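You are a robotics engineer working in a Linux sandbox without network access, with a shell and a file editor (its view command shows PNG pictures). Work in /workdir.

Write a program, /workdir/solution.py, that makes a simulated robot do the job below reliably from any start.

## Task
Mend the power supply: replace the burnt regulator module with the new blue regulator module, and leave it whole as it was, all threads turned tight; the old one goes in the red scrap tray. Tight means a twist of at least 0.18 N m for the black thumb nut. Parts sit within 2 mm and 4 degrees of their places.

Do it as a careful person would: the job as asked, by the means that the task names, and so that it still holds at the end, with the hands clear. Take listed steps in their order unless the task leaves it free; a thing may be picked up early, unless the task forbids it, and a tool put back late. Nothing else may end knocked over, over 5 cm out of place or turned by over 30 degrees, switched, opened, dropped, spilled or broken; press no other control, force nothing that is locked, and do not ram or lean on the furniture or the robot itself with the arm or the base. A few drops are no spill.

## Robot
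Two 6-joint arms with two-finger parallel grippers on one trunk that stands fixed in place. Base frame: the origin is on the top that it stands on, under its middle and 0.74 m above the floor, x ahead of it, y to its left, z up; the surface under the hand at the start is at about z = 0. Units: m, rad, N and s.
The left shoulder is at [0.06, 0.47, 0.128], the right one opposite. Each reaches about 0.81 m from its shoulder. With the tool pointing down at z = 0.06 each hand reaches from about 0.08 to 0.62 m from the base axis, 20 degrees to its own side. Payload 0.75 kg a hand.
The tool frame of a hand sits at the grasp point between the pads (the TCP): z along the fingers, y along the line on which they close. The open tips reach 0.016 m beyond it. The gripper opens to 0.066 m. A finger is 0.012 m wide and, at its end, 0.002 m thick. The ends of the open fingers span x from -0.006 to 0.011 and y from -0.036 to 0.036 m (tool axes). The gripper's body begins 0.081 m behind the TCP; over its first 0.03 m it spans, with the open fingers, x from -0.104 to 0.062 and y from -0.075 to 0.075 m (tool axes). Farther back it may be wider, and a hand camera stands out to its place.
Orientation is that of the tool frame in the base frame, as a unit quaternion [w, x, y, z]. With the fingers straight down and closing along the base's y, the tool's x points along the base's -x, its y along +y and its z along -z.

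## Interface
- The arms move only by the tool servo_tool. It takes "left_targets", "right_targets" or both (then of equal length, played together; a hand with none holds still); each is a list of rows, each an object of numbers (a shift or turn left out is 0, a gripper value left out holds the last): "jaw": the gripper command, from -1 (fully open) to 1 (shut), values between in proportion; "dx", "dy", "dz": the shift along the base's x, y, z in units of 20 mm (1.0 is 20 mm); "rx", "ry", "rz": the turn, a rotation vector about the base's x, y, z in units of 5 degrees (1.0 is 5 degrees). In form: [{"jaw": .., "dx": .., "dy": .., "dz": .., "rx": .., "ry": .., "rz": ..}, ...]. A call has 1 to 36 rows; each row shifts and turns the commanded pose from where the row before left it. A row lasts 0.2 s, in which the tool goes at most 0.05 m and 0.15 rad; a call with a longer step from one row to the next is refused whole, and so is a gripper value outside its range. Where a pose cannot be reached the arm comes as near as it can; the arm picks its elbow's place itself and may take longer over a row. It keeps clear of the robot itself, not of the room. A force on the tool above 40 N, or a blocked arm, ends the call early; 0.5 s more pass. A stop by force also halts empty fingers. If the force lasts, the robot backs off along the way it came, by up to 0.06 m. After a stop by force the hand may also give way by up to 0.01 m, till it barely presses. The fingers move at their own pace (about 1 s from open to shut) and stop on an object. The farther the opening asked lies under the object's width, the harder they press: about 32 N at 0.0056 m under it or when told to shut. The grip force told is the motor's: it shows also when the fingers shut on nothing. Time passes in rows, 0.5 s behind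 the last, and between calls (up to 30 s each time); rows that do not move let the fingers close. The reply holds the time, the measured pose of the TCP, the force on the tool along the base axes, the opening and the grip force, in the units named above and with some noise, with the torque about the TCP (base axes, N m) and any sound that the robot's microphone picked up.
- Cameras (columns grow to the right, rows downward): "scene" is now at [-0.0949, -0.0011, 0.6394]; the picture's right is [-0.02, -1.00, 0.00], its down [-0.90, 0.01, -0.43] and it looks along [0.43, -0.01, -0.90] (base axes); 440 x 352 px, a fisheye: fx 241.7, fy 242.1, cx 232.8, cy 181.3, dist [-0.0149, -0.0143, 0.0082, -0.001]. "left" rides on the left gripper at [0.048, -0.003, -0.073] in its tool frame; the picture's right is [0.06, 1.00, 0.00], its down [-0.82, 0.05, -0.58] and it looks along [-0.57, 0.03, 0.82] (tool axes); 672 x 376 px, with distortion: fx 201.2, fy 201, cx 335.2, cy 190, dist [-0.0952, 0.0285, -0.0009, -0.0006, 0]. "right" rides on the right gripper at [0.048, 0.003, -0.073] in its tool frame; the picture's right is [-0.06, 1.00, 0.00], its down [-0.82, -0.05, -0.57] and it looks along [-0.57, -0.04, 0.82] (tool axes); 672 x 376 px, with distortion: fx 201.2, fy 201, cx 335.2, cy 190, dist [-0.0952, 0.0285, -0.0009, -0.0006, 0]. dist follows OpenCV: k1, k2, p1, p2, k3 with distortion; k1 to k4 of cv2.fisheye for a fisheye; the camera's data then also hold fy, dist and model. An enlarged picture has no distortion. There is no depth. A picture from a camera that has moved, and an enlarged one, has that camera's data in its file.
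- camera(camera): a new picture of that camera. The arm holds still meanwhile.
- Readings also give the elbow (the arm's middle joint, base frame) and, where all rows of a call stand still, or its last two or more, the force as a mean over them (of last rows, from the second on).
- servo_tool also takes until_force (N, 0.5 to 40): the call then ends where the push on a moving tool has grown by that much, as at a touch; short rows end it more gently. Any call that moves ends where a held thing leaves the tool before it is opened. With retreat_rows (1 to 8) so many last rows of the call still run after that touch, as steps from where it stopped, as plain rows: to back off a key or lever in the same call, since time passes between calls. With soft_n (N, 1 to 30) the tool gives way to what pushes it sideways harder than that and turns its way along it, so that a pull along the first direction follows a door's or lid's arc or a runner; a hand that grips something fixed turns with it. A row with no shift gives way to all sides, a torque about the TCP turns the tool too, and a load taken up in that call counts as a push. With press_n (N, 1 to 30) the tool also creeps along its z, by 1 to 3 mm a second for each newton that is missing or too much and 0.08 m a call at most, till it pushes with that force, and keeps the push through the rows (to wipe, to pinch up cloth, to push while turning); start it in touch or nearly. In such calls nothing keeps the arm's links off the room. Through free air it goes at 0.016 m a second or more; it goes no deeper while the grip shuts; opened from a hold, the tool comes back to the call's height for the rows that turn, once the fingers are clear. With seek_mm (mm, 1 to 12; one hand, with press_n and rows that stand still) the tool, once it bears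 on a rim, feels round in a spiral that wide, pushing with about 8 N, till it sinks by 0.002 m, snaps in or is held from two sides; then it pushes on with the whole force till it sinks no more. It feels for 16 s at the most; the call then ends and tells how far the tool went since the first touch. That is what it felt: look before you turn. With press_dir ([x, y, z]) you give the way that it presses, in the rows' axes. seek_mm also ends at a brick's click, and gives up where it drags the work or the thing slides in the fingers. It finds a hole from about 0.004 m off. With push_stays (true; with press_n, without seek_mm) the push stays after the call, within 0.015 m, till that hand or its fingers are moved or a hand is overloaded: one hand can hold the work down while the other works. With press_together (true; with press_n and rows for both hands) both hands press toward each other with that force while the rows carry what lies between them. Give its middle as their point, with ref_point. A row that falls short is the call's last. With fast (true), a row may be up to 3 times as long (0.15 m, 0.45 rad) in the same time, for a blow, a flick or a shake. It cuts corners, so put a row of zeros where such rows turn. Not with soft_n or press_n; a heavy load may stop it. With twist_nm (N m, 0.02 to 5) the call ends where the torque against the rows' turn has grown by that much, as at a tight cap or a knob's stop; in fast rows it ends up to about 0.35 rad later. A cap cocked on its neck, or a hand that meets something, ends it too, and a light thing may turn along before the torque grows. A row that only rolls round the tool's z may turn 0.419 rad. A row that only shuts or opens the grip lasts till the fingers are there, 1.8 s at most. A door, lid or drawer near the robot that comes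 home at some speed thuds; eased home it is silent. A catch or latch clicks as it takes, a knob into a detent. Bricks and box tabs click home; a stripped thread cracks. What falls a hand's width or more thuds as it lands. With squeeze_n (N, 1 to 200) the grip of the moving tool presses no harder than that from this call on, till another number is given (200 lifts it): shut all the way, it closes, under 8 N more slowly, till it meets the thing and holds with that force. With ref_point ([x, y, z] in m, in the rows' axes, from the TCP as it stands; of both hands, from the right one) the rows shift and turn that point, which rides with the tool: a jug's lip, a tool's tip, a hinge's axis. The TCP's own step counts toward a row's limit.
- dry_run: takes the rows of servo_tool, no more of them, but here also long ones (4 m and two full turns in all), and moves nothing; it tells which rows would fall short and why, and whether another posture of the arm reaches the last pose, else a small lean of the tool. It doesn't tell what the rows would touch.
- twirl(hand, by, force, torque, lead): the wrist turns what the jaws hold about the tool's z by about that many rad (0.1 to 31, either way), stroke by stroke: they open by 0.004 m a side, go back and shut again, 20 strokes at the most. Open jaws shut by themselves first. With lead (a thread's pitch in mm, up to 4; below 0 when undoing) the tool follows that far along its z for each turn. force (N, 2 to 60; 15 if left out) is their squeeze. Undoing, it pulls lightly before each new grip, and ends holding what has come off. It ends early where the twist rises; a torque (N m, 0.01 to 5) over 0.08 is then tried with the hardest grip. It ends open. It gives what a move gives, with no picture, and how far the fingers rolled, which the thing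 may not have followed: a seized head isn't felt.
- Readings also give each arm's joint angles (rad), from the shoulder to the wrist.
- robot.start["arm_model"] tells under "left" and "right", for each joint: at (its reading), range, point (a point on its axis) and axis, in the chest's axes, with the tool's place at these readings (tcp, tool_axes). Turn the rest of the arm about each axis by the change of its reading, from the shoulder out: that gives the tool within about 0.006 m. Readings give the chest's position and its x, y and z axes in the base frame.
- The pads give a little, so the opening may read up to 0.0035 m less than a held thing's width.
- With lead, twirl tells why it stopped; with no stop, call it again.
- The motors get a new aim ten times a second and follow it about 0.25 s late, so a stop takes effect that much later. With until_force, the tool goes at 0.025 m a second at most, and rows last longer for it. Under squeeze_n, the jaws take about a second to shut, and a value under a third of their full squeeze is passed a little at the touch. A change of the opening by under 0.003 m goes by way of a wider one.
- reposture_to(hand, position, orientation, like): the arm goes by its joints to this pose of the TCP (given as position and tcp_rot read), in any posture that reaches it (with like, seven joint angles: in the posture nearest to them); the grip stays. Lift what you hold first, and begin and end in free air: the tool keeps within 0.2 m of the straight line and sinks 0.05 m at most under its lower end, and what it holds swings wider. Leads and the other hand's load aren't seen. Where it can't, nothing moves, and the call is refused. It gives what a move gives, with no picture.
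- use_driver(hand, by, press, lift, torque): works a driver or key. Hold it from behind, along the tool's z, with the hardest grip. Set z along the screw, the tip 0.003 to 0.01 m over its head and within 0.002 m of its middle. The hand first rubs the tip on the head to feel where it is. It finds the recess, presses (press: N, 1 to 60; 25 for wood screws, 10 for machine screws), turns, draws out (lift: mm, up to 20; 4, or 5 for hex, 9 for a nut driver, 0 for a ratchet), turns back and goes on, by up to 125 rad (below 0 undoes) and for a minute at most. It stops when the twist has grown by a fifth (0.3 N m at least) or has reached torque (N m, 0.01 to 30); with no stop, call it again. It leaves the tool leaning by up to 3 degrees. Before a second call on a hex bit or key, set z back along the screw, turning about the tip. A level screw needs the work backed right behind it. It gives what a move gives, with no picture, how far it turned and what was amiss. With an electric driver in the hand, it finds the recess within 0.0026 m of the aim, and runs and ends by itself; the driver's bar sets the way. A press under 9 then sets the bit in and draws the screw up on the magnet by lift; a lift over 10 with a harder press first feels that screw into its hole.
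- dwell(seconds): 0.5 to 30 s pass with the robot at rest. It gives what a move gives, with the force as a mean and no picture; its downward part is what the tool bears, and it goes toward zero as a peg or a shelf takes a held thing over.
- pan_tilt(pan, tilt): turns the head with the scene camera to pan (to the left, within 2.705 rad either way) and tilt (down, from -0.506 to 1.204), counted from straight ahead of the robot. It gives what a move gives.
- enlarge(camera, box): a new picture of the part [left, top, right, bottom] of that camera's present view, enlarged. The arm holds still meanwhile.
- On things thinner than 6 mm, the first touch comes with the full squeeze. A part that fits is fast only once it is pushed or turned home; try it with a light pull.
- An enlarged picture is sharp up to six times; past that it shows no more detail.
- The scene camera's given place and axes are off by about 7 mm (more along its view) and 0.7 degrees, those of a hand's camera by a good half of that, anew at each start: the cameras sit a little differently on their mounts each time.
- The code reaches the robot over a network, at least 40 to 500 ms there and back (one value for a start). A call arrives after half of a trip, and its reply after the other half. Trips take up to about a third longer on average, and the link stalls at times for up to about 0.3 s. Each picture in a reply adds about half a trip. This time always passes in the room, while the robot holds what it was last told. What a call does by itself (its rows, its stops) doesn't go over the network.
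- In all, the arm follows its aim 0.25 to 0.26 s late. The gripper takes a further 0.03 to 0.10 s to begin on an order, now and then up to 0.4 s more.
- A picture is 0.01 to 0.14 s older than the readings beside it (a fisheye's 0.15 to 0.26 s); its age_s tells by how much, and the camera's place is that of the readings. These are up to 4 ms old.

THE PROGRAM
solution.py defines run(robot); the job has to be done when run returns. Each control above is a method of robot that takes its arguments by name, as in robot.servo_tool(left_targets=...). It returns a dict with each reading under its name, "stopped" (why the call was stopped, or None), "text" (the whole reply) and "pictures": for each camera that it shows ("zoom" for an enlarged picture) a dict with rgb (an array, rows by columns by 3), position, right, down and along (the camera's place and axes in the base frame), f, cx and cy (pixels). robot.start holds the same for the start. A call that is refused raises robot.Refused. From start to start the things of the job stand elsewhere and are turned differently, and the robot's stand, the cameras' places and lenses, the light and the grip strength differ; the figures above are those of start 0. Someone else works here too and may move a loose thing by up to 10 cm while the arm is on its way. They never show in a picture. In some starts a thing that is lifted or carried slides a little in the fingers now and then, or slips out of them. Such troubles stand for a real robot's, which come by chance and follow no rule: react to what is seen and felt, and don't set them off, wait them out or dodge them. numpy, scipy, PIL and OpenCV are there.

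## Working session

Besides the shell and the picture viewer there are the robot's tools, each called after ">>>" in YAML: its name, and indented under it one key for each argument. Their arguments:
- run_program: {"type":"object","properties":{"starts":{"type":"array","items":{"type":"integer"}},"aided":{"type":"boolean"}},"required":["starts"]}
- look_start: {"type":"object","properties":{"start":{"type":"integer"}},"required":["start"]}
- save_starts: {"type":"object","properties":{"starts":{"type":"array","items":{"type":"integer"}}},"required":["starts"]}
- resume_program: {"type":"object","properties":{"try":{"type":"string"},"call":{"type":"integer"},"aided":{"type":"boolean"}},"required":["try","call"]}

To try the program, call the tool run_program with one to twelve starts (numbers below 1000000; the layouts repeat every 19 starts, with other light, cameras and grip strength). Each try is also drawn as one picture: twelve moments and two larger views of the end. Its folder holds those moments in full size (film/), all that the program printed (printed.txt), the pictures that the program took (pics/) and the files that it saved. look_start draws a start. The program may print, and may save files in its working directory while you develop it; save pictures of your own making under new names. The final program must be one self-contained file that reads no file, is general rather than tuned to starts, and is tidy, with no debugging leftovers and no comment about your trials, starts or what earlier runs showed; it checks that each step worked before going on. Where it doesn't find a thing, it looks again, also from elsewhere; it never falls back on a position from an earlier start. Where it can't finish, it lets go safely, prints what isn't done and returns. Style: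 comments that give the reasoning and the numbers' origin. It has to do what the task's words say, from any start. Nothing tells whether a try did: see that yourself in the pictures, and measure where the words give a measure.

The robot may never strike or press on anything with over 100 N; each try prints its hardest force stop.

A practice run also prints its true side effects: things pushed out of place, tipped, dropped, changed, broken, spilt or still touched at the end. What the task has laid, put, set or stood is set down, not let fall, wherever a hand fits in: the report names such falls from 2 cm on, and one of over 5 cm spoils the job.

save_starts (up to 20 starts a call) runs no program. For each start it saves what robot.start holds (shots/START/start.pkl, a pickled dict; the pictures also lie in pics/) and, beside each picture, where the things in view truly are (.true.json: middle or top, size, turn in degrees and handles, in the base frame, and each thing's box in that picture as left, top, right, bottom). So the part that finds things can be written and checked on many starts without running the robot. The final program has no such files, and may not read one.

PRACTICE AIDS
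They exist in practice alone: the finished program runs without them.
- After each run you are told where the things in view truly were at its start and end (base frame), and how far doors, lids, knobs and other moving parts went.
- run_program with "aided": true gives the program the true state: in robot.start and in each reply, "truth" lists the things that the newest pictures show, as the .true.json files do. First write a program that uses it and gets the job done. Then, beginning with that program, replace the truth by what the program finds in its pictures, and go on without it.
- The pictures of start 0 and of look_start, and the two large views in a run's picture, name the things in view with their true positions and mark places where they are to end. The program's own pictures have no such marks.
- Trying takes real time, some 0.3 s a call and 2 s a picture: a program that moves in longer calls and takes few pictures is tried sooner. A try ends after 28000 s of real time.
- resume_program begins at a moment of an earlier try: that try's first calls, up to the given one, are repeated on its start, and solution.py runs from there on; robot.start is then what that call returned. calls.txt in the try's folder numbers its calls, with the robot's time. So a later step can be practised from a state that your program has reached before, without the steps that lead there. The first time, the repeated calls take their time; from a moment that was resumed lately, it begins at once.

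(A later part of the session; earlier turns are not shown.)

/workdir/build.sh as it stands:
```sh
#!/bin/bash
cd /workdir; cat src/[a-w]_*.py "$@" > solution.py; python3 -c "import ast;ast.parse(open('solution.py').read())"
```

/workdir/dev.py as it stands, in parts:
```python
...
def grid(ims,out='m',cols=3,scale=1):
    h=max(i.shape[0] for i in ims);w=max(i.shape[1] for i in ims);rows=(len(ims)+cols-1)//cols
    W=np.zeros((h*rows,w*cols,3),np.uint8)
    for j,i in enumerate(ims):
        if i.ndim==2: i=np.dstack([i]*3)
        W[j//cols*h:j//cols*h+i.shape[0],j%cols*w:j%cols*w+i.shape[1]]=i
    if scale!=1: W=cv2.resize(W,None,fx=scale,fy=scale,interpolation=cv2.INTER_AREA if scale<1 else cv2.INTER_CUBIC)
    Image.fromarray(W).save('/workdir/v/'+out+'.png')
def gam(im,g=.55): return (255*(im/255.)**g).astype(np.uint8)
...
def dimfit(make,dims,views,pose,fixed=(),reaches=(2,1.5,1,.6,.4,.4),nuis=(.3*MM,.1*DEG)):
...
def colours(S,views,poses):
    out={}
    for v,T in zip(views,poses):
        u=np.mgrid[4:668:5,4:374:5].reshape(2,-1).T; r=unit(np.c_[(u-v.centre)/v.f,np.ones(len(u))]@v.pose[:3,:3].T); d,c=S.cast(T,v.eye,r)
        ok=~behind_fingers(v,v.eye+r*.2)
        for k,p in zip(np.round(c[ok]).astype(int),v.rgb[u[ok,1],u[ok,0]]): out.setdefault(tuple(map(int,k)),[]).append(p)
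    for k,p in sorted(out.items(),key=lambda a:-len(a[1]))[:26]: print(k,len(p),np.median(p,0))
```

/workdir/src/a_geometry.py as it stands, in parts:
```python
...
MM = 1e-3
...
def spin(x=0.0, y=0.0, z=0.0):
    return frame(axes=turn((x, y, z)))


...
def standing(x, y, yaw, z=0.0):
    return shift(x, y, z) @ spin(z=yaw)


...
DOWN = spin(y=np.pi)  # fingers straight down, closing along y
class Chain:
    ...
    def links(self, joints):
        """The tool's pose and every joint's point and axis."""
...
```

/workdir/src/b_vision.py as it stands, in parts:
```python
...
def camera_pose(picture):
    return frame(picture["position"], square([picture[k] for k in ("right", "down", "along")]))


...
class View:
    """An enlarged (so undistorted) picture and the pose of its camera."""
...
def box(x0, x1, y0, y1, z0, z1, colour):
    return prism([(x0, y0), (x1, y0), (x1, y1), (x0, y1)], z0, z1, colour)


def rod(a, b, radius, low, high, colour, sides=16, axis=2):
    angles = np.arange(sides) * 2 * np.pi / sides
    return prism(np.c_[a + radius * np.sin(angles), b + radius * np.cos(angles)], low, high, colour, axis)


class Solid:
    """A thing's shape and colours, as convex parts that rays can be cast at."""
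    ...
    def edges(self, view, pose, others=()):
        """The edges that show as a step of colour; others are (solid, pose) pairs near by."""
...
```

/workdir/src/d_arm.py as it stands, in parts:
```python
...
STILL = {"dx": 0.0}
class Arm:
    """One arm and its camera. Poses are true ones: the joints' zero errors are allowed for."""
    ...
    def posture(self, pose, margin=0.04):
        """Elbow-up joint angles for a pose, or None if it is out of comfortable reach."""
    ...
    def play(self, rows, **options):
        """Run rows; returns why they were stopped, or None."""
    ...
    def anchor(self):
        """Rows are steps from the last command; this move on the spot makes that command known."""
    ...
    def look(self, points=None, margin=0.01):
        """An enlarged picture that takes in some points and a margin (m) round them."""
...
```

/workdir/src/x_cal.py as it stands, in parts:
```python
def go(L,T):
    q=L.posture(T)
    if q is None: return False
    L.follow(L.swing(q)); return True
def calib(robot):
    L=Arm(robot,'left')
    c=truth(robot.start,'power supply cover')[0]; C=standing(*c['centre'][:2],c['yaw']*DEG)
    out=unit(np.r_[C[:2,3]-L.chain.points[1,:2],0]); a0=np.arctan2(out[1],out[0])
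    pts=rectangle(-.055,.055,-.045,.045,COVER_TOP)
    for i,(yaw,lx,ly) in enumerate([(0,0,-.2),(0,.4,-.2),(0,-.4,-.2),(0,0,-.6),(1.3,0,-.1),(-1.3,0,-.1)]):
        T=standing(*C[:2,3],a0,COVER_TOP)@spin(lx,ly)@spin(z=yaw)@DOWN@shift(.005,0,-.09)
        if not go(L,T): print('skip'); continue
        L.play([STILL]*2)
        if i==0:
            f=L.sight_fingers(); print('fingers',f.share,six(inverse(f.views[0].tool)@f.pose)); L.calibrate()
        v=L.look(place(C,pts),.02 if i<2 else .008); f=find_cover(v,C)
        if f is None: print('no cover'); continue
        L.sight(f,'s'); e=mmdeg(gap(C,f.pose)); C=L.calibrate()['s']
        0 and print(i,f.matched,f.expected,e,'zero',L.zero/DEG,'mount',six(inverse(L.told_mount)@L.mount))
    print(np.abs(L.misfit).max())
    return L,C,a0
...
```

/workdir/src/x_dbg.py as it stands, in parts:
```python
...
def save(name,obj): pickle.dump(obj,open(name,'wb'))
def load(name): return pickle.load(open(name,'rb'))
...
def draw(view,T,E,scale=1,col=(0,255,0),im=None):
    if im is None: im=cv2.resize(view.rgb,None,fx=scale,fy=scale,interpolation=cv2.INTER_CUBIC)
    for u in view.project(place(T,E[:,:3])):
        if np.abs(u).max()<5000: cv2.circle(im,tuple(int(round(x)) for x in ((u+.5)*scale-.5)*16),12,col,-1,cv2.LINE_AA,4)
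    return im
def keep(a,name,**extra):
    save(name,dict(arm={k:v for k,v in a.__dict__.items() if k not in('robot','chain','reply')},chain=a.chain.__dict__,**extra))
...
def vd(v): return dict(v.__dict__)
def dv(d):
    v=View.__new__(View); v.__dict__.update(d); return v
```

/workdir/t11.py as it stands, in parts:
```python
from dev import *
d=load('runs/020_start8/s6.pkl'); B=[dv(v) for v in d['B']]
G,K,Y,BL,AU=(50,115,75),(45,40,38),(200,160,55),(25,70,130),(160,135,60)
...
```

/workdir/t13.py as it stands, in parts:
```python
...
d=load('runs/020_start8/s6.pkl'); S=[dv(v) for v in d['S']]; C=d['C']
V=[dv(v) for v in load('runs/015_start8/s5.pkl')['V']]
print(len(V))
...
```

View /workdir/v/m2.png

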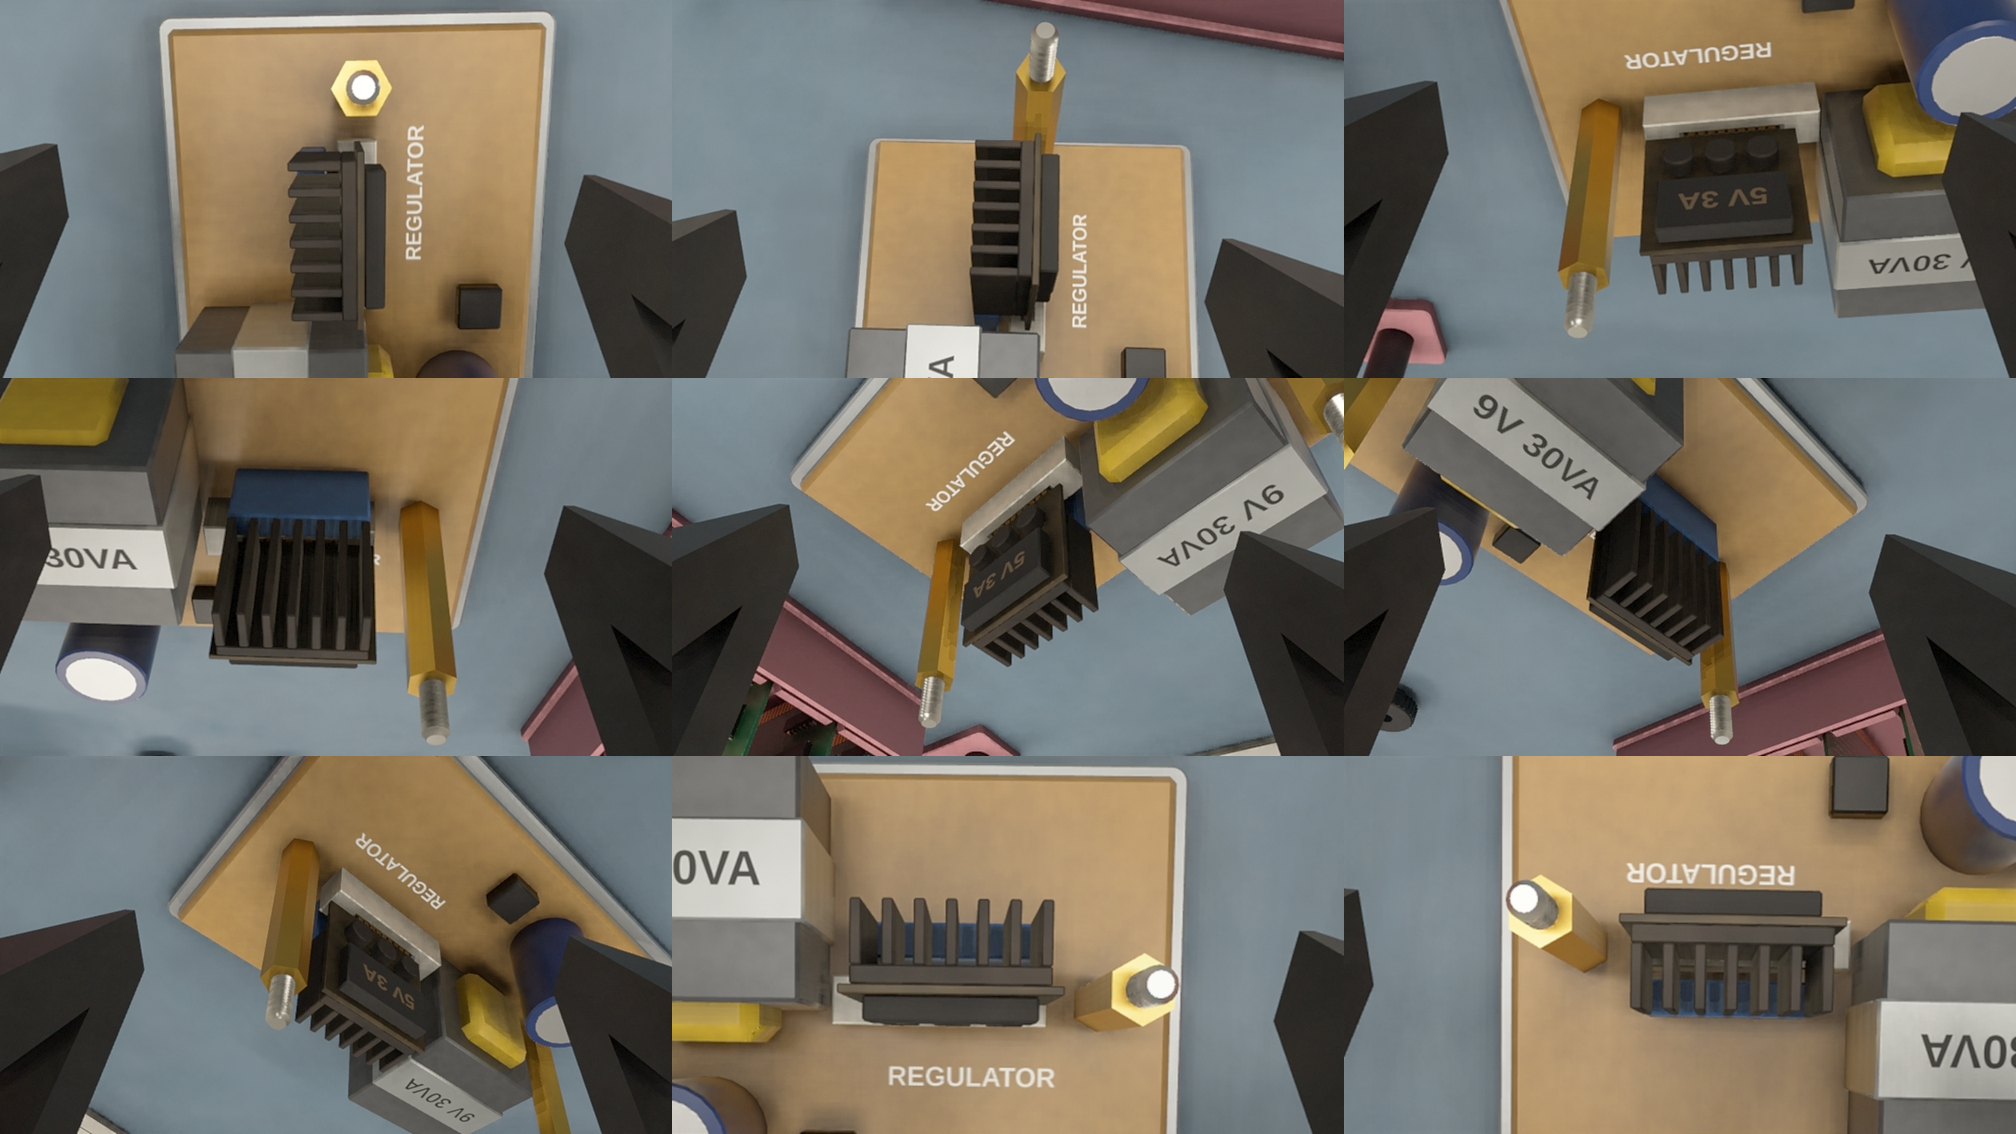

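```bash
cd /workdir && cat > t14.py <<'E'
from dev import *
d=load('runs/020_start8/s6.pkl'); S6=[dv(v) for v in d['S']]; C=d['C']
V=[dv(v) for v in load('runs/015_start8/s5.pkl')['V']]
ST,BR,GR,WH,YE,BL,DK,AU,RB=(160,165,165),(180,135,75),(85,85,82),(200,200,195),(190,155,30),(25,40,85),(42,40,36),(200,150,40),(75,125,190)
def make(ax,ay,az,bx,by,bz,t0,t1,u0,u1,tz,l0,l1,cx,cy,cr,cz,wr,kx,ky,kh,kz,s0,s1,sy,sz,r0,r1,q0,q1,rz,hx,hr,hz,dz,y0,y1,yy,yz0,yz1,mx,my,mz,m0=0,m1=0,mw=0,mod=True):
    P=[box(-ax,ax,-ay,ay,0,az,ST),box(-bx,bx,-by,by,az,bz,BR),box(t0,t1,u0,u1,bz,tz,GR),box(t0-.2,t1+.2,l0,l1,bz,tz+.2,WH),
     rod(cx,cy,cr,bz,cz,BL),rod(cx,cy,wr,bz,cz+.2,WH),box(kx-kh,kx+kh,ky-kh,ky+kh,bz,kz,DK),box(s0,s1,-sy,sy,bz,sz,WH),box(r0,r1,q0,q1,bz,rz,RB),
     box(y0,y1,u0-yy,u1+yy,yz0,yz1,YE)]
    for s in(-1,1): P+=[rod(s*hx,0,hr,bz,hz,AU,6),rod(s*hx,0,3,hz,dz,ST,10)]
    if mod: P+=[box(mx-19,mx+19,my-.8,my+.8,mz+8,mz+46,DK),box(mx-15,mx+15,my-5.1,my-.8,mz+28,mz+44,DK),box(mx-17,mx+17,my+.8,my+15.3,mz+15,mz+46,DK)]
    else: P+=[box(m0,m1,-mw,mw,bz,sz+.1,(150,148,135))]
    return Solid(*P,spacing=2.2345*MM)
dims=dict(ax=78,ay=53,az=8,bx=74,by=49,bz=11.7,t0=-46,t1=.5,u0=-.5,u1=43,tz=53,l0=12,l1=29,cx=-26,cy=-29,cr=12,cz=49.5,wr=9.5,kx=0,ky=-34.4,kh=5,kz=18,s0=2,s1=46,sy=5,sz=25,r0=10,r1=44,q0=7,q1=14,rz=33,hx=58,hr=5.5,hz=69.5,dz=84,y0=-34,y1=-11,yy=5,yz0=20,yz1=44,mx=27.2,my=0,mz=18)
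dims,T,P=dimfit(make,dims,V,C,fixed=('hx',),reaches=(3,2,1.5,1,.6,.5))
S=make(**dims); colours(S,V,P)
grid([draw(v,p,S.edges(v,p),col=(255,0,0)) for v,p in zip(V,P)][1:12:2])
save('data/chassis_dims.pkl',(dims,T))
import functools
d2=dict(dims,m0=11,m1=37,mw=2)
d2,T2,P2=dimfit(functools.partial(make,mod=False),d2,S6,T,fixed=[k for k in d2 if k not in 's0 s1 sy sz m0 m1 mw r0 r1 q0 q1 rz'.split()],reaches=(3,2,1.5,1,.6,.5))
S=make(**d2,mod=False)
grid([draw(v,p,S.edges(v,p),col=(255,0,0),scale=1.5) for v,p in zip(S6,P2)],'m2',cols=2)
E
python3 t14.py
```

```text
9890 12181 [321.92  66.19  -0.05  -0.08   0.03 -79.97]
ax=77.8, ay=53.0, az=5.9, bx=74.0, by=48.9, bz=12.7, t0=-46.4, t1=0.2, u0=-1.4, u1=43.3, tz=53.9, l0=12.3, l1=29.6, cx=-26.1, cy=-29.1, cr=12.3, cz=49.7, wr=9.6, kx=-0.1, ky=-34.1, kh=5.6, kz=19.9, s0=2.0, s1=46.2, sy=4.8, sz=24.8?, r0=10.0, r1=43.9, q0=6.9?, q1=14.0, rz=33.2?, hr=5.7, hz=69.7, dz=82.9, y0=-33.0, y1=-11.0, yy=4.7, yz0=19.2?, yz1=43.9?, mx=27.0, my=-0.2, mz=17.7
(92, 112, 128) 68899 [ 86. 100. 106.]
(180, 135, 75) 34302 [138. 104.  63.]
(42, 40, 36) 6766 [40. 36. 31.]
(85, 85, 82) 6215 [76. 74. 69.]
(200, 200, 195) 5940 [145. 142. 132.]
(27, 26, 23) 3723 [17. 13.  9.]
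(160, 165, 165) 3712 [134. 131. 123.]
(55, 55, 53) 3002 [42. 35. 25.]
(16, 26, 55) 1636 [34. 31. 30.]
(130, 98, 26) 1577 [88. 59. 15.]
(130, 130, 127) 1469 [90. 76. 57.]
(104, 107, 107) 1026 [65. 63. 57.]
(130, 97, 26) 894 [91. 61. 17.]
(25, 40, 85) 729 [45. 53. 82.]
(190, 155, 30) 659 [135. 106.  37.]
(117, 88, 49) 607 [80. 65. 46.]
(124, 101, 20) 583 [81. 59. 14.]
(200, 150, 40) 547 [179. 137.  58.]
(49, 81, 123) 432 [19. 27. 38.]
(123, 101, 19) 395 [86. 65. 12.]
(49, 81, 124) 142 [20.  25.5 36. ]
(130, 130, 126) 1 [110. 110. 114.]
460 605 [320.67  66.81   0.4   -0.34   0.55 -80.89]
s0=2.1, s1=46.1, sy=5.0, sz=25.3?, r0=10.5, r1=43.7, q0=7.5, q1=14.6, rz=34.8?, m0=11.9, m1=37.3, mw=2.0
```

View /workdir/v/m.png

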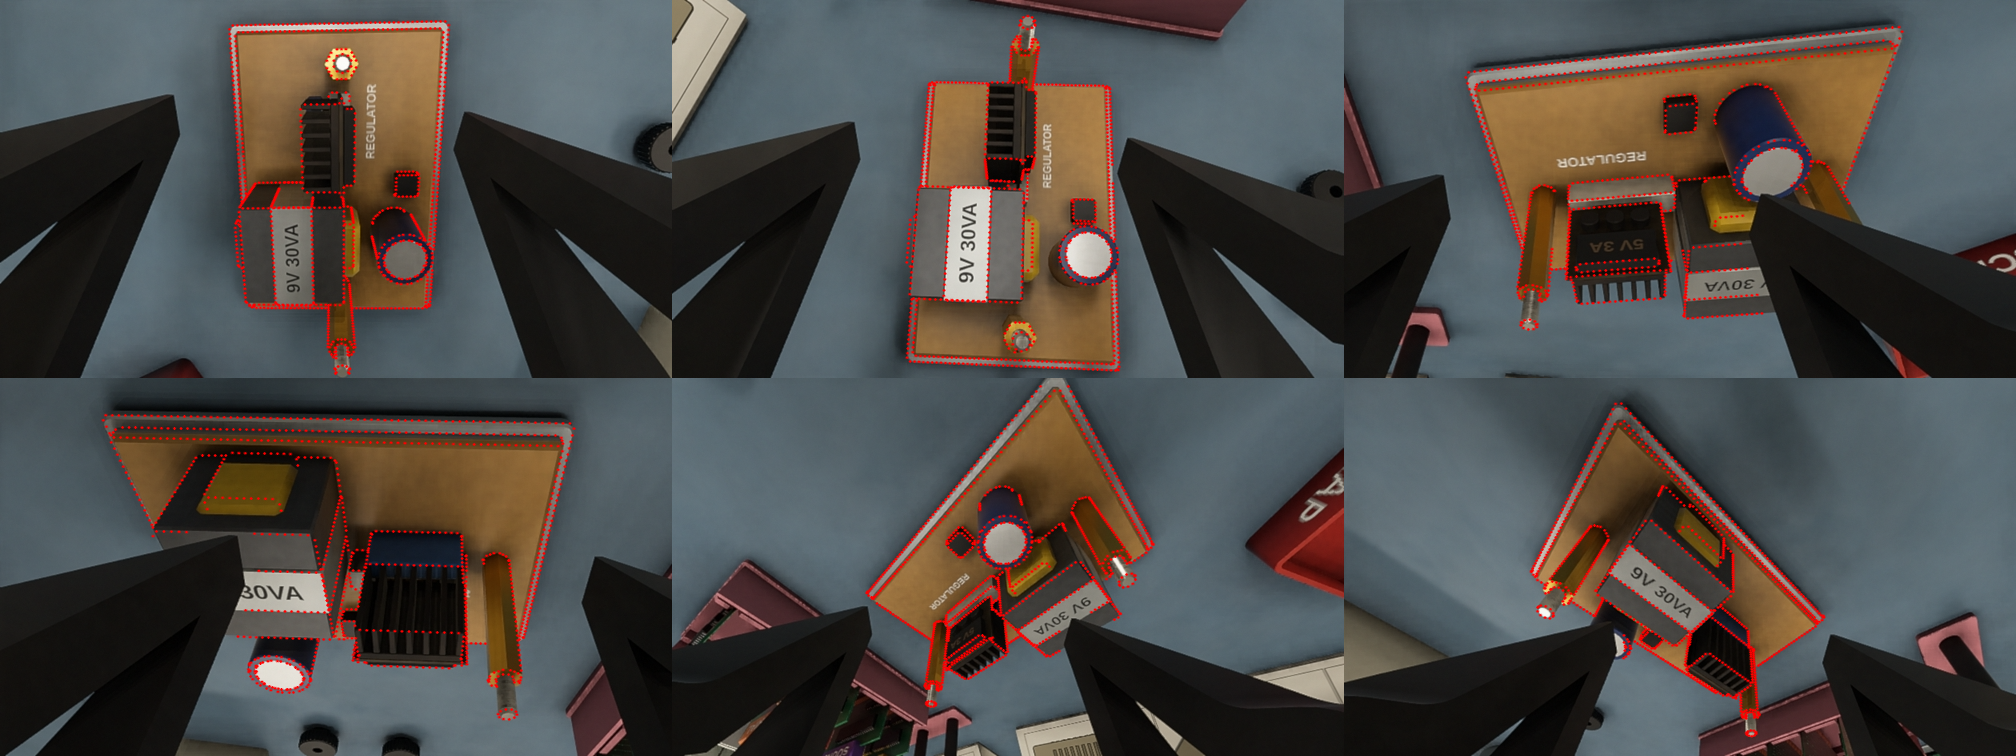

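View /workdir/v/m2.png

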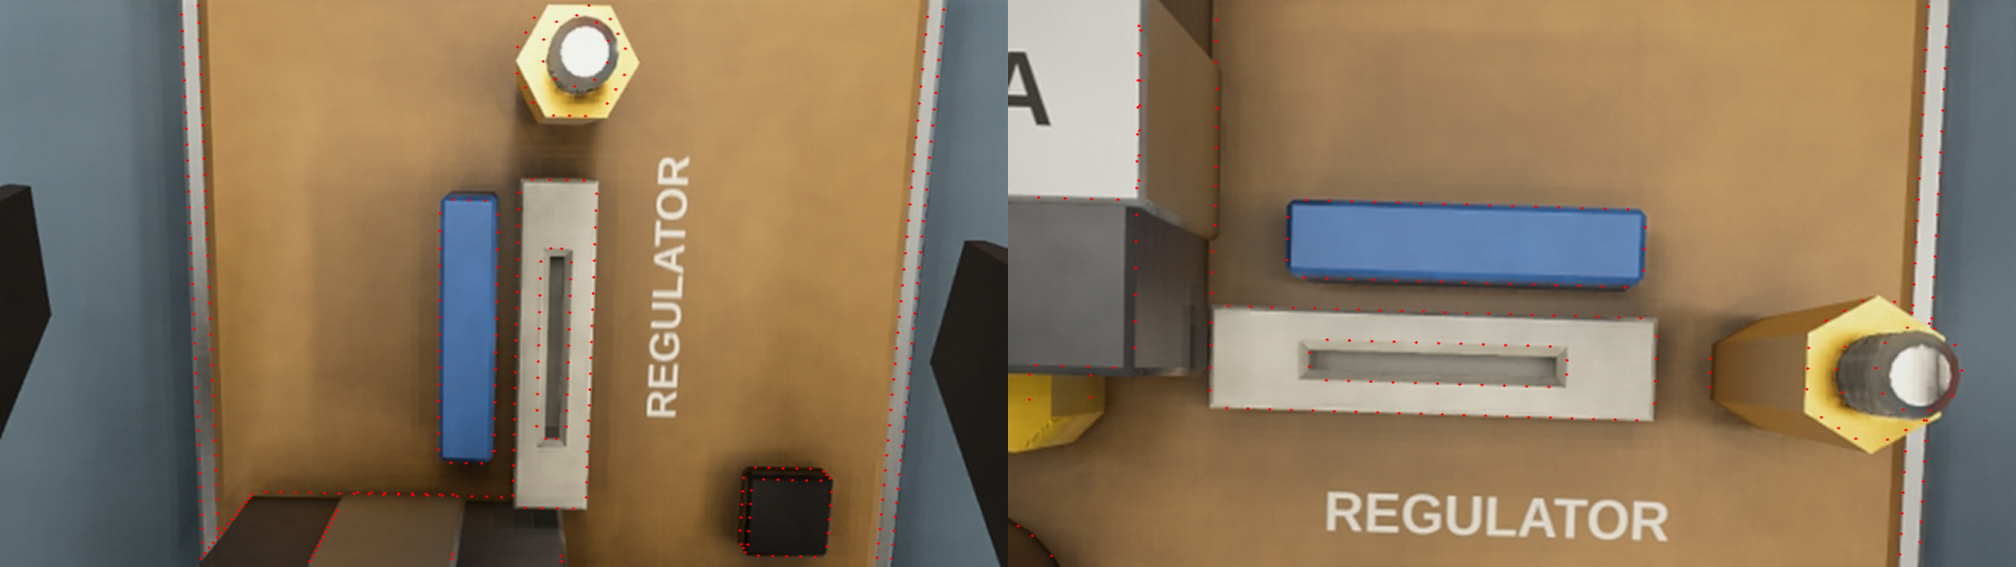

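```bash
cd /workdir
cat > t15.py <<'E'
from dev import *
import json
for s in range(19):
    st=load(f'shots/{s}/start.pkl')
    print(s,np.round(st['left_position'],2),np.round(st['right_position'],2),np.round(st['left_elbow'],2),np.round(st['chest position'],3),np.round(st['pictures']['scene']['position'],2),st['head pan, tilt'])
st=load('shots/0/start.pkl'); print(st.keys()); m=st['arm_model']['left']; print(m)
names={}
for s in range(19):
    for f in glob.glob(f'shots/{s}/pics/*.true.json'):
        d=json.load(open(f)); d=d if isinstance(d,list) else d.get('things',d)
        for t in d:
            if 'centre' in t: names.setdefault(t['name'],{})[s]=t
for k,v in names.items(): print(k,len(v),list(v.values())[0]['size'])
E
python3 t15.py; grep -i -n "pull\|shut\| at " runs/020_start8/printed.txt | cut -c1-230 | head -14
```

```text
0 [0.41 0.39 0.27] [ 0.29 -0.03  0.25] [0.13 0.46 0.43] [-0.   -0.    0.13] [-0.09 -0.    0.64] [-0.016, 1.122]
1 [0.29 0.2  0.29] [ 0.29 -0.04  0.27] [0.1  0.43 0.43] [0.   0.   0.13] [-0.08  0.05  0.67] [0.545, 0.768]
2 [0.29 0.39 0.34] [ 0.4  -0.47  0.2 ] [0.03 0.48 0.43] [ 0.   -0.    0.13] [-0.1   0.01  0.64] [0.136, 1.182]
3 [0.31 0.28 0.33] [ 0.29 -0.02  0.25] [0.08 0.45 0.43] [ 0.   -0.    0.13] [-0.11  0.03  0.63] [0.529, 1.201]
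4 [0.32 0.32 0.3 ] [ 0.29 -0.02  0.25] [0.07 0.46 0.43] [-0.    0.    0.13] [-0.09  0.02  0.65] [0.286, 1.012]
5 [0.27 0.32 0.35] [ 0.29 -0.01  0.25] [0.05 0.48 0.43] [-0.    0.    0.13] [-0.08  0.04  0.68] [0.461, 0.651]
6 [0.3  0.19 0.28] [ 0.35 -0.06  0.25] [0.11 0.42 0.43] [-0.   -0.    0.13] [-0.09 -0.02  0.64] [-0.272, 1.066]
7 [0.31 0.41 0.31] [ 0.4  -0.47  0.2 ] [0.03 0.48 0.43] [-0.    0.    0.13] [-0.1   0.01  0.64] [0.195, 1.114]
8 [0.39 0.31 0.25] [ 0.4  -0.47  0.2 ] [0.12 0.44 0.43] [-0.   -0.    0.13] [-0.07 -0.    0.67] [-0.052, 0.784]
9 [0.32 0.38 0.33] [ 0.4  -0.47  0.21] [0.05 0.47 0.43] [ 0.   -0.    0.13] [-0.07  0.01  0.67] [0.143, 0.766]
10 [0.35 0.34 0.25] [ 0.4  -0.47  0.2 ] [0.08 0.46 0.43] [-0.   -0.    0.13] [-0.1  -0.01  0.63] [-0.101, 1.201]
11 [0.33 0.26 0.29] [ 0.35 -0.08  0.25] [0.09 0.44 0.43] [ 0.   -0.    0.13] [-0.09  0.01  0.64] [0.169, 1.051]
12 [0.3  0.29 0.3 ] [ 0.35 -0.06  0.25] [0.07 0.46 0.43] [0.   0.   0.13] [-0.09  0.05  0.66] [0.611, 0.881]
13 [0.41 0.38 0.25] [ 0.29 -0.04  0.27] [0.12 0.45 0.42] [-0.    0.    0.13] [-0.11  0.03  0.63] [0.618, 1.201]
14 [0.36 0.43 0.29] [ 0.4  -0.47  0.2 ] [0.07 0.47 0.44] [ 0.   -0.    0.13] [-0.09  0.02  0.65] [0.314, 0.944]
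15 [0.33 0.26 0.25] [ 0.29 -0.04  0.25] [0.09 0.44 0.43] [-0.    0.    0.13] [-0.07 -0.01  0.68] [-0.082, 0.665]
16 [0.35 0.37 0.28] [ 0.4  -0.47  0.2 ] [0.07 0.46 0.43] [-0.   -0.    0.13] [-0.1   0.01  0.64] [0.119, 1.122]
17 [0.29 0.34 0.36] [ 0.4  -0.47  0.2 ] [0.05 0.47 0.43] [0.   0.   0.13] [-0.12  0.04  0.63] [0.735, 1.201]
18 [0.42 0.34 0.25] [ 0.29 -0.02  0.25] [0.14 0.44 0.42] [ 0.   -0.    0.13] [-0.08  0.04  0.67] [0.494, 0.782]
dict_keys(['stopped', 'text', 't', 'left_position', 'left_tcp_rot', 'left_wrist_force', 'left_wrist_torque', 'left_gripper_width', 'left_grasp_force', 'left_joint angles', 'left_elbow', 'right_position', 'right_tcp_rot', 'right_wrist_force', 'right_wrist_torque', 'right_gripper_width', 'right_grasp_force', 'right_joint angles', 'right_elbow', 'chest position', 'chest axes', 'head pan, tilt', 'pictures', 'arm_model'])
{'at': [0.233, 0.02269, 0.0, 1.40551, -0.00087, 1.72456, 0.23108], 'range': [[-3.05433, 3.05433], [-1.81514, 1.22173], [0.0, 0.0], [0.03491, 3.10669], [-3.05433, 3.05433], [-1.8326, 2.19911], [-3.05433, 3.05433]], 'point': [[0.06, 0.47, -0.048], [0.06, 0.47, 0.0], [0.06, 0.47, 0.0], [0.1246, 0.4547, 0.2986], [0.3172, 0.409, 0.327], [0.4135, 0.3861, 0.3412], [0.4124, 0.3865, 0.2365]], 'axis': [[0.0, 0.0, -1.0], [0.2309, 0.973, 0.0], [0.0, 0.0, 0.0], [0.2309, 0.973, 0.0], [-0.9631, 0.2286, -0.1421], [0.2308, 0.973, 0.0009], [0.0106, -0.0034, 0.9999]], 'slides': [False, False, False, False, False, False, False], 'tcp': [0.4115, 0.3868, 0.1415], 'tool_axes': [[-1.0, 0.0011, 0.0098], [0.0011, 1.0, 0.0034], [-0.0098, 0.0034, -0.9999]]}
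power supply chassis 19 [0.156, 0.106, 0.084]
power supply cover 19 [0.156, 0.106, 0.089]
blue regulator module 19 [0.038, 0.02, 0.046]
black thumb nut 19 [0.025, 0.025, 0.013]
serial card 11 [0.1, 0.012, 0.076]
video card 11 [0.1, 0.012, 0.076]
processor card 15 [0.1, 0.012, 0.076]
memory card 11 [0.1, 0.012, 0.076]
sound card 17 [0.1, 0.012, 0.076]
program card 17 [0.1, 0.012, 0.076]
pink card holder 11 [0.116, 0.188, 0.036]
spacer sleeve 15 [0.014, 0.014, 0.081]
red scrap tray 13 [0.1, 0.084, 0.028]
pink module holder 11 [0.054, 0.044, 0.021]
holding bar 8 [0.02, 0.248, 0.008]
pink bar rest 8 [0.036, 0.25, 0.014]
computer leaflet 8 [0.42, 0.193, 0.265]
power supply leaflet 6 [0.42, 0.193, 0.265]
green blade fuse 12 [0.029, 0.009, 0.033]
pink peg holder 1 [0.132, 0.036, 0.026]
2:shut t 444.4 p [332.55  37.95  60.32] err [ 0.61  0.81 -1.68  0.   -0.17  0.23] F [ 1.3 -2.7  0.8] M [ 0.01  0.04 -0.02] w 0.0191 33.0  
3:pull t 446.3 p [331.79  38.76  62.66] err [-0.15  1.61  0.66  0.4   0.09  0.25] F [ -1.8   2.9 -11.5] M [-0.29 -0.15  0.  ] w 0.0194 32.8  
4:pull t 448.0 p [330.72  39.15  63.69] err [-1.22  2.01  1.69  0.64  0.18  0.26] F [ -2.3   2.1 -12.1] M [-0.3  -0.16  0.01] w 0.0194 33.2  
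5:pull t 450.5 p [330.63  39.56  66.5 ] err [-1.31  2.42  4.5   0.79  0.52 -0.04] F [ -0.8   1.6 -11. ] M [-0.13 -0.16 -0.01] w 0.0194 32.9  
6:pull t 452.6 p [331.95  38.75  72.37] err [ 0.01  1.61 10.37  0.63  0.51 -0.26] F [-0.3  0.2 -3.7] M [-0.13 -0.07  0.04] w 0.0194 33.2  ['heard: pop']
7:pull t 454.9 p [332.09  38.73  76.77] err [ 0.15  1.59 14.77  0.56  0.24  0.33] F [ 0.4  0.1 -4.1] M [-0.16 -0.07  0.  ] w 0.0194 32.8  
8:pull t 456.8 p [331.72  38.52  80.96] err [-0.22  1.37 18.96  0.49  0.16  0.19] F [ 0.4 -0.2 -4.3] M [-0.12  0.    0.03] w 0.0194 32.9  
9:pull t 459.0 p [331.96  38.    86.97] err [ 0.03  0.86 24.97  0.57  0.24  0.14] F [-0.2 -0.7 -3.9] M [-0.08 -0.1   0.01] w 0.0191 33.4  
10:pull t 460.8 p [331.68  38.2   89.56] err [-0.26  1.06 27.56  0.64  0.48  0.16] F [ 0.3  0.  -2.9] M [-0.13 -0.15  0.01] w 0.0191 32.8  
```

```bash
cd /workdir && cat > t16.py <<'E'
from dev import *
grid([gam(load(f'shots/{s}/start.pkl')['pictures']['scene']['rgb'][10:290,40:400],.8) for s in (2,3,7,10,12,15)],cols=3,scale=1.8)
E
python3 t16.py
```

```text
(no output)
```

View /workdir/v/m.png

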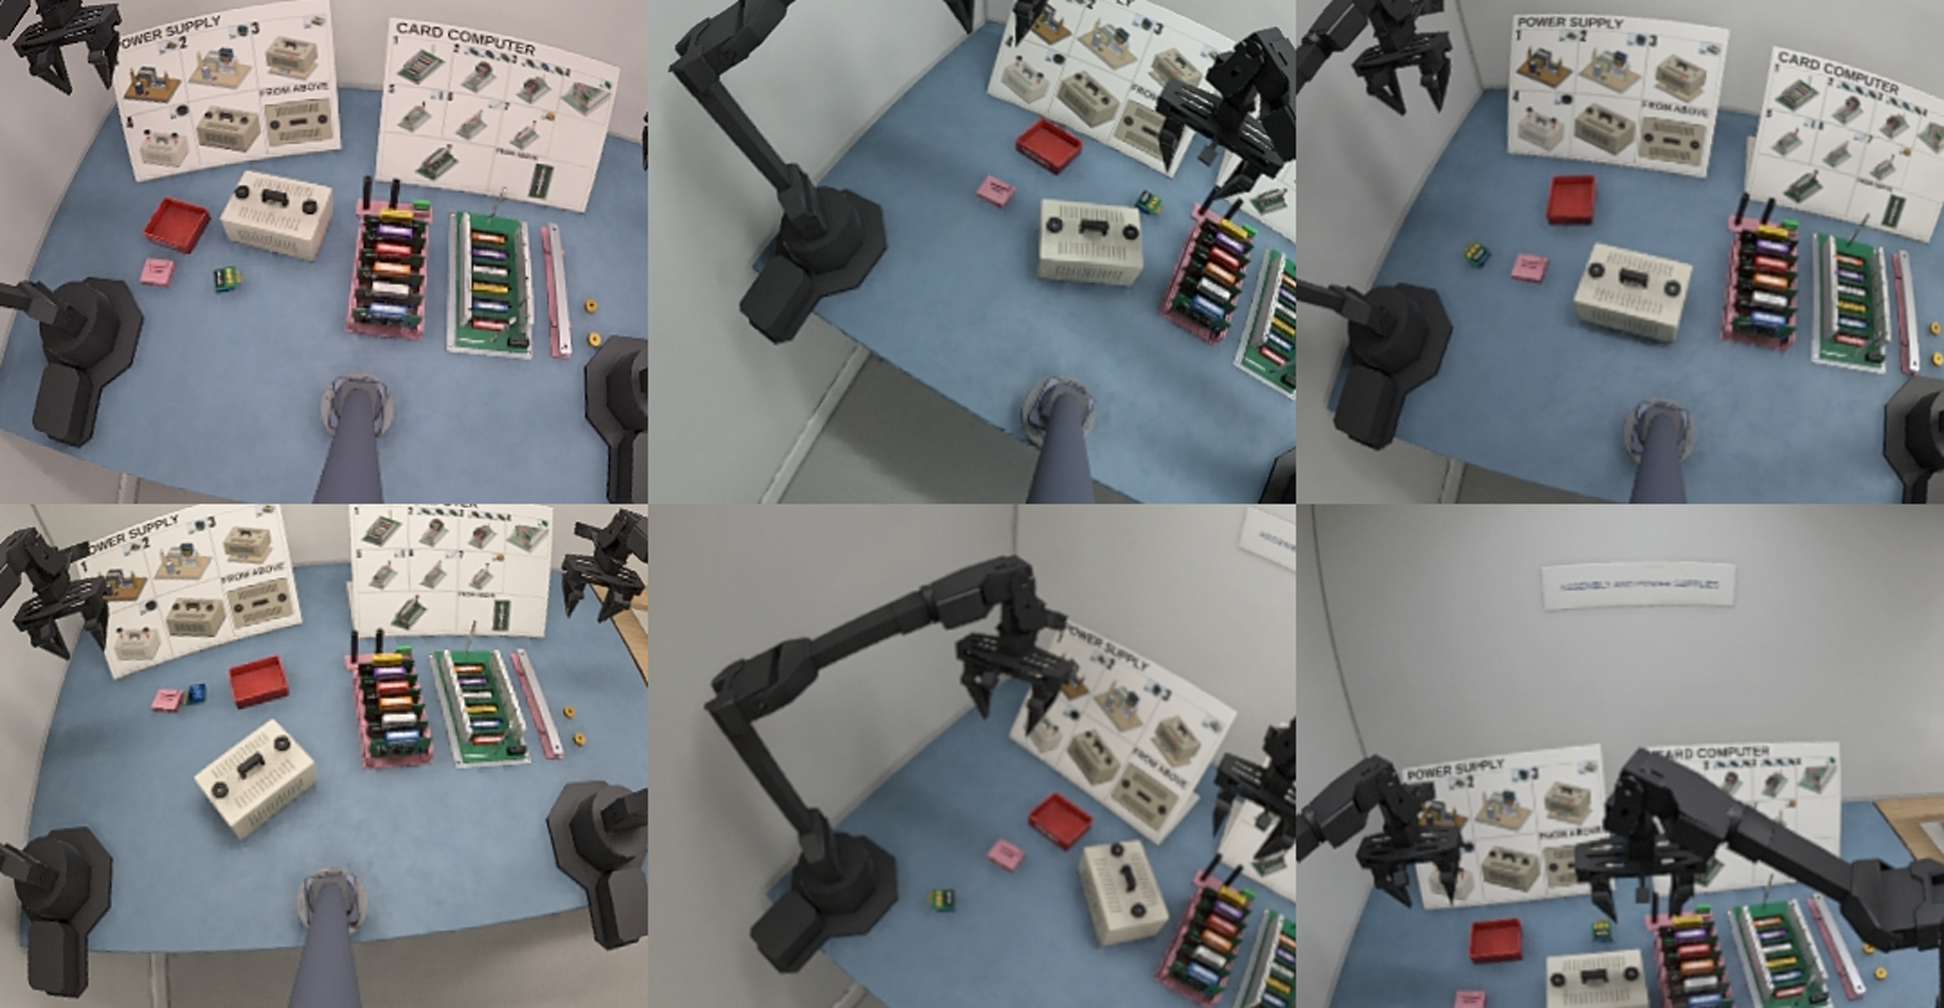

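```bash
cd /workdir && cat > src/x_e13.py <<'E'
def run(robot):
    R=Arm(robot,'right'); R.anchor(); go(R,standing(.28,-.42,0,.27)@DOWN)
    L=Arm(robot,'left'); L.anchor(); go(L,standing(.32,.40,0,.27)@DOWN)
    robot.pan_tilt(pan=.35,tilt=1.1); L.play([STILL]*2)
    S=[]
    for b in ([80,20,380,320],[120,70,250,200],[220,70,350,200]):
        r=robot.enlarge(camera='scene',box=b); p=r['pictures']['zoom']; S.append(vd(View(p,camera_pose(p))))
    full=robot.camera(camera='scene')
    L,C,a0=calib(robot)
    W=[]
    for x,y in [(.4,.3),(.4,.1),(.26,0),(.1,.12),(.2,.27),(.3,.15)]:
        az=np.arctan2(y-.47,x-.06)
        for roll,lean in ((0,0),(np.pi*.95,-.5),(1.57,-.25)):
            T=standing(x,y,az,.22)@spin(y=lean)@DOWN@spin(z=roll); q=L.posture(T)
            if q is None or L.chain.links(q)[1][2,1]>.495: print('skip',x,y,roll); continue
            go(L,T); L.play([STILL]*2); W.append((x,y,roll,vd(L.look())))
    keep(L,'survey.pkl',C=C,S=S,W=W,full=full['pictures']['scene'],truth=robot.start['truth']+full['truth'])
E
sed -i "s/    L=Arm(robot,'left')\$/    L=Arm(robot,'left'); L.note(robot.dwell(seconds=.5)); L.anchor()/" src/x_cal.py; head -8 src/x_cal.py; ./build.sh src/x_dbg.py src/x_cal.py src/x_e13.py
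```

```text
def go(L,T):
    q=L.posture(T)
    if q is None: return False
    L.follow(L.swing(q)); return True
def calib(robot):
    L=Arm(robot,'left'); L.note(robot.dwell(seconds=.5)); L.anchor()
    c=truth(robot.start,'power supply cover')[0]; C=standing(*c['centre'][:2],c['yaw']*DEG)
    out=unit(np.r_[C[:2,3]-L.chain.points[1,:2],0]); a0=np.arctan2(out[1],out[0])
```

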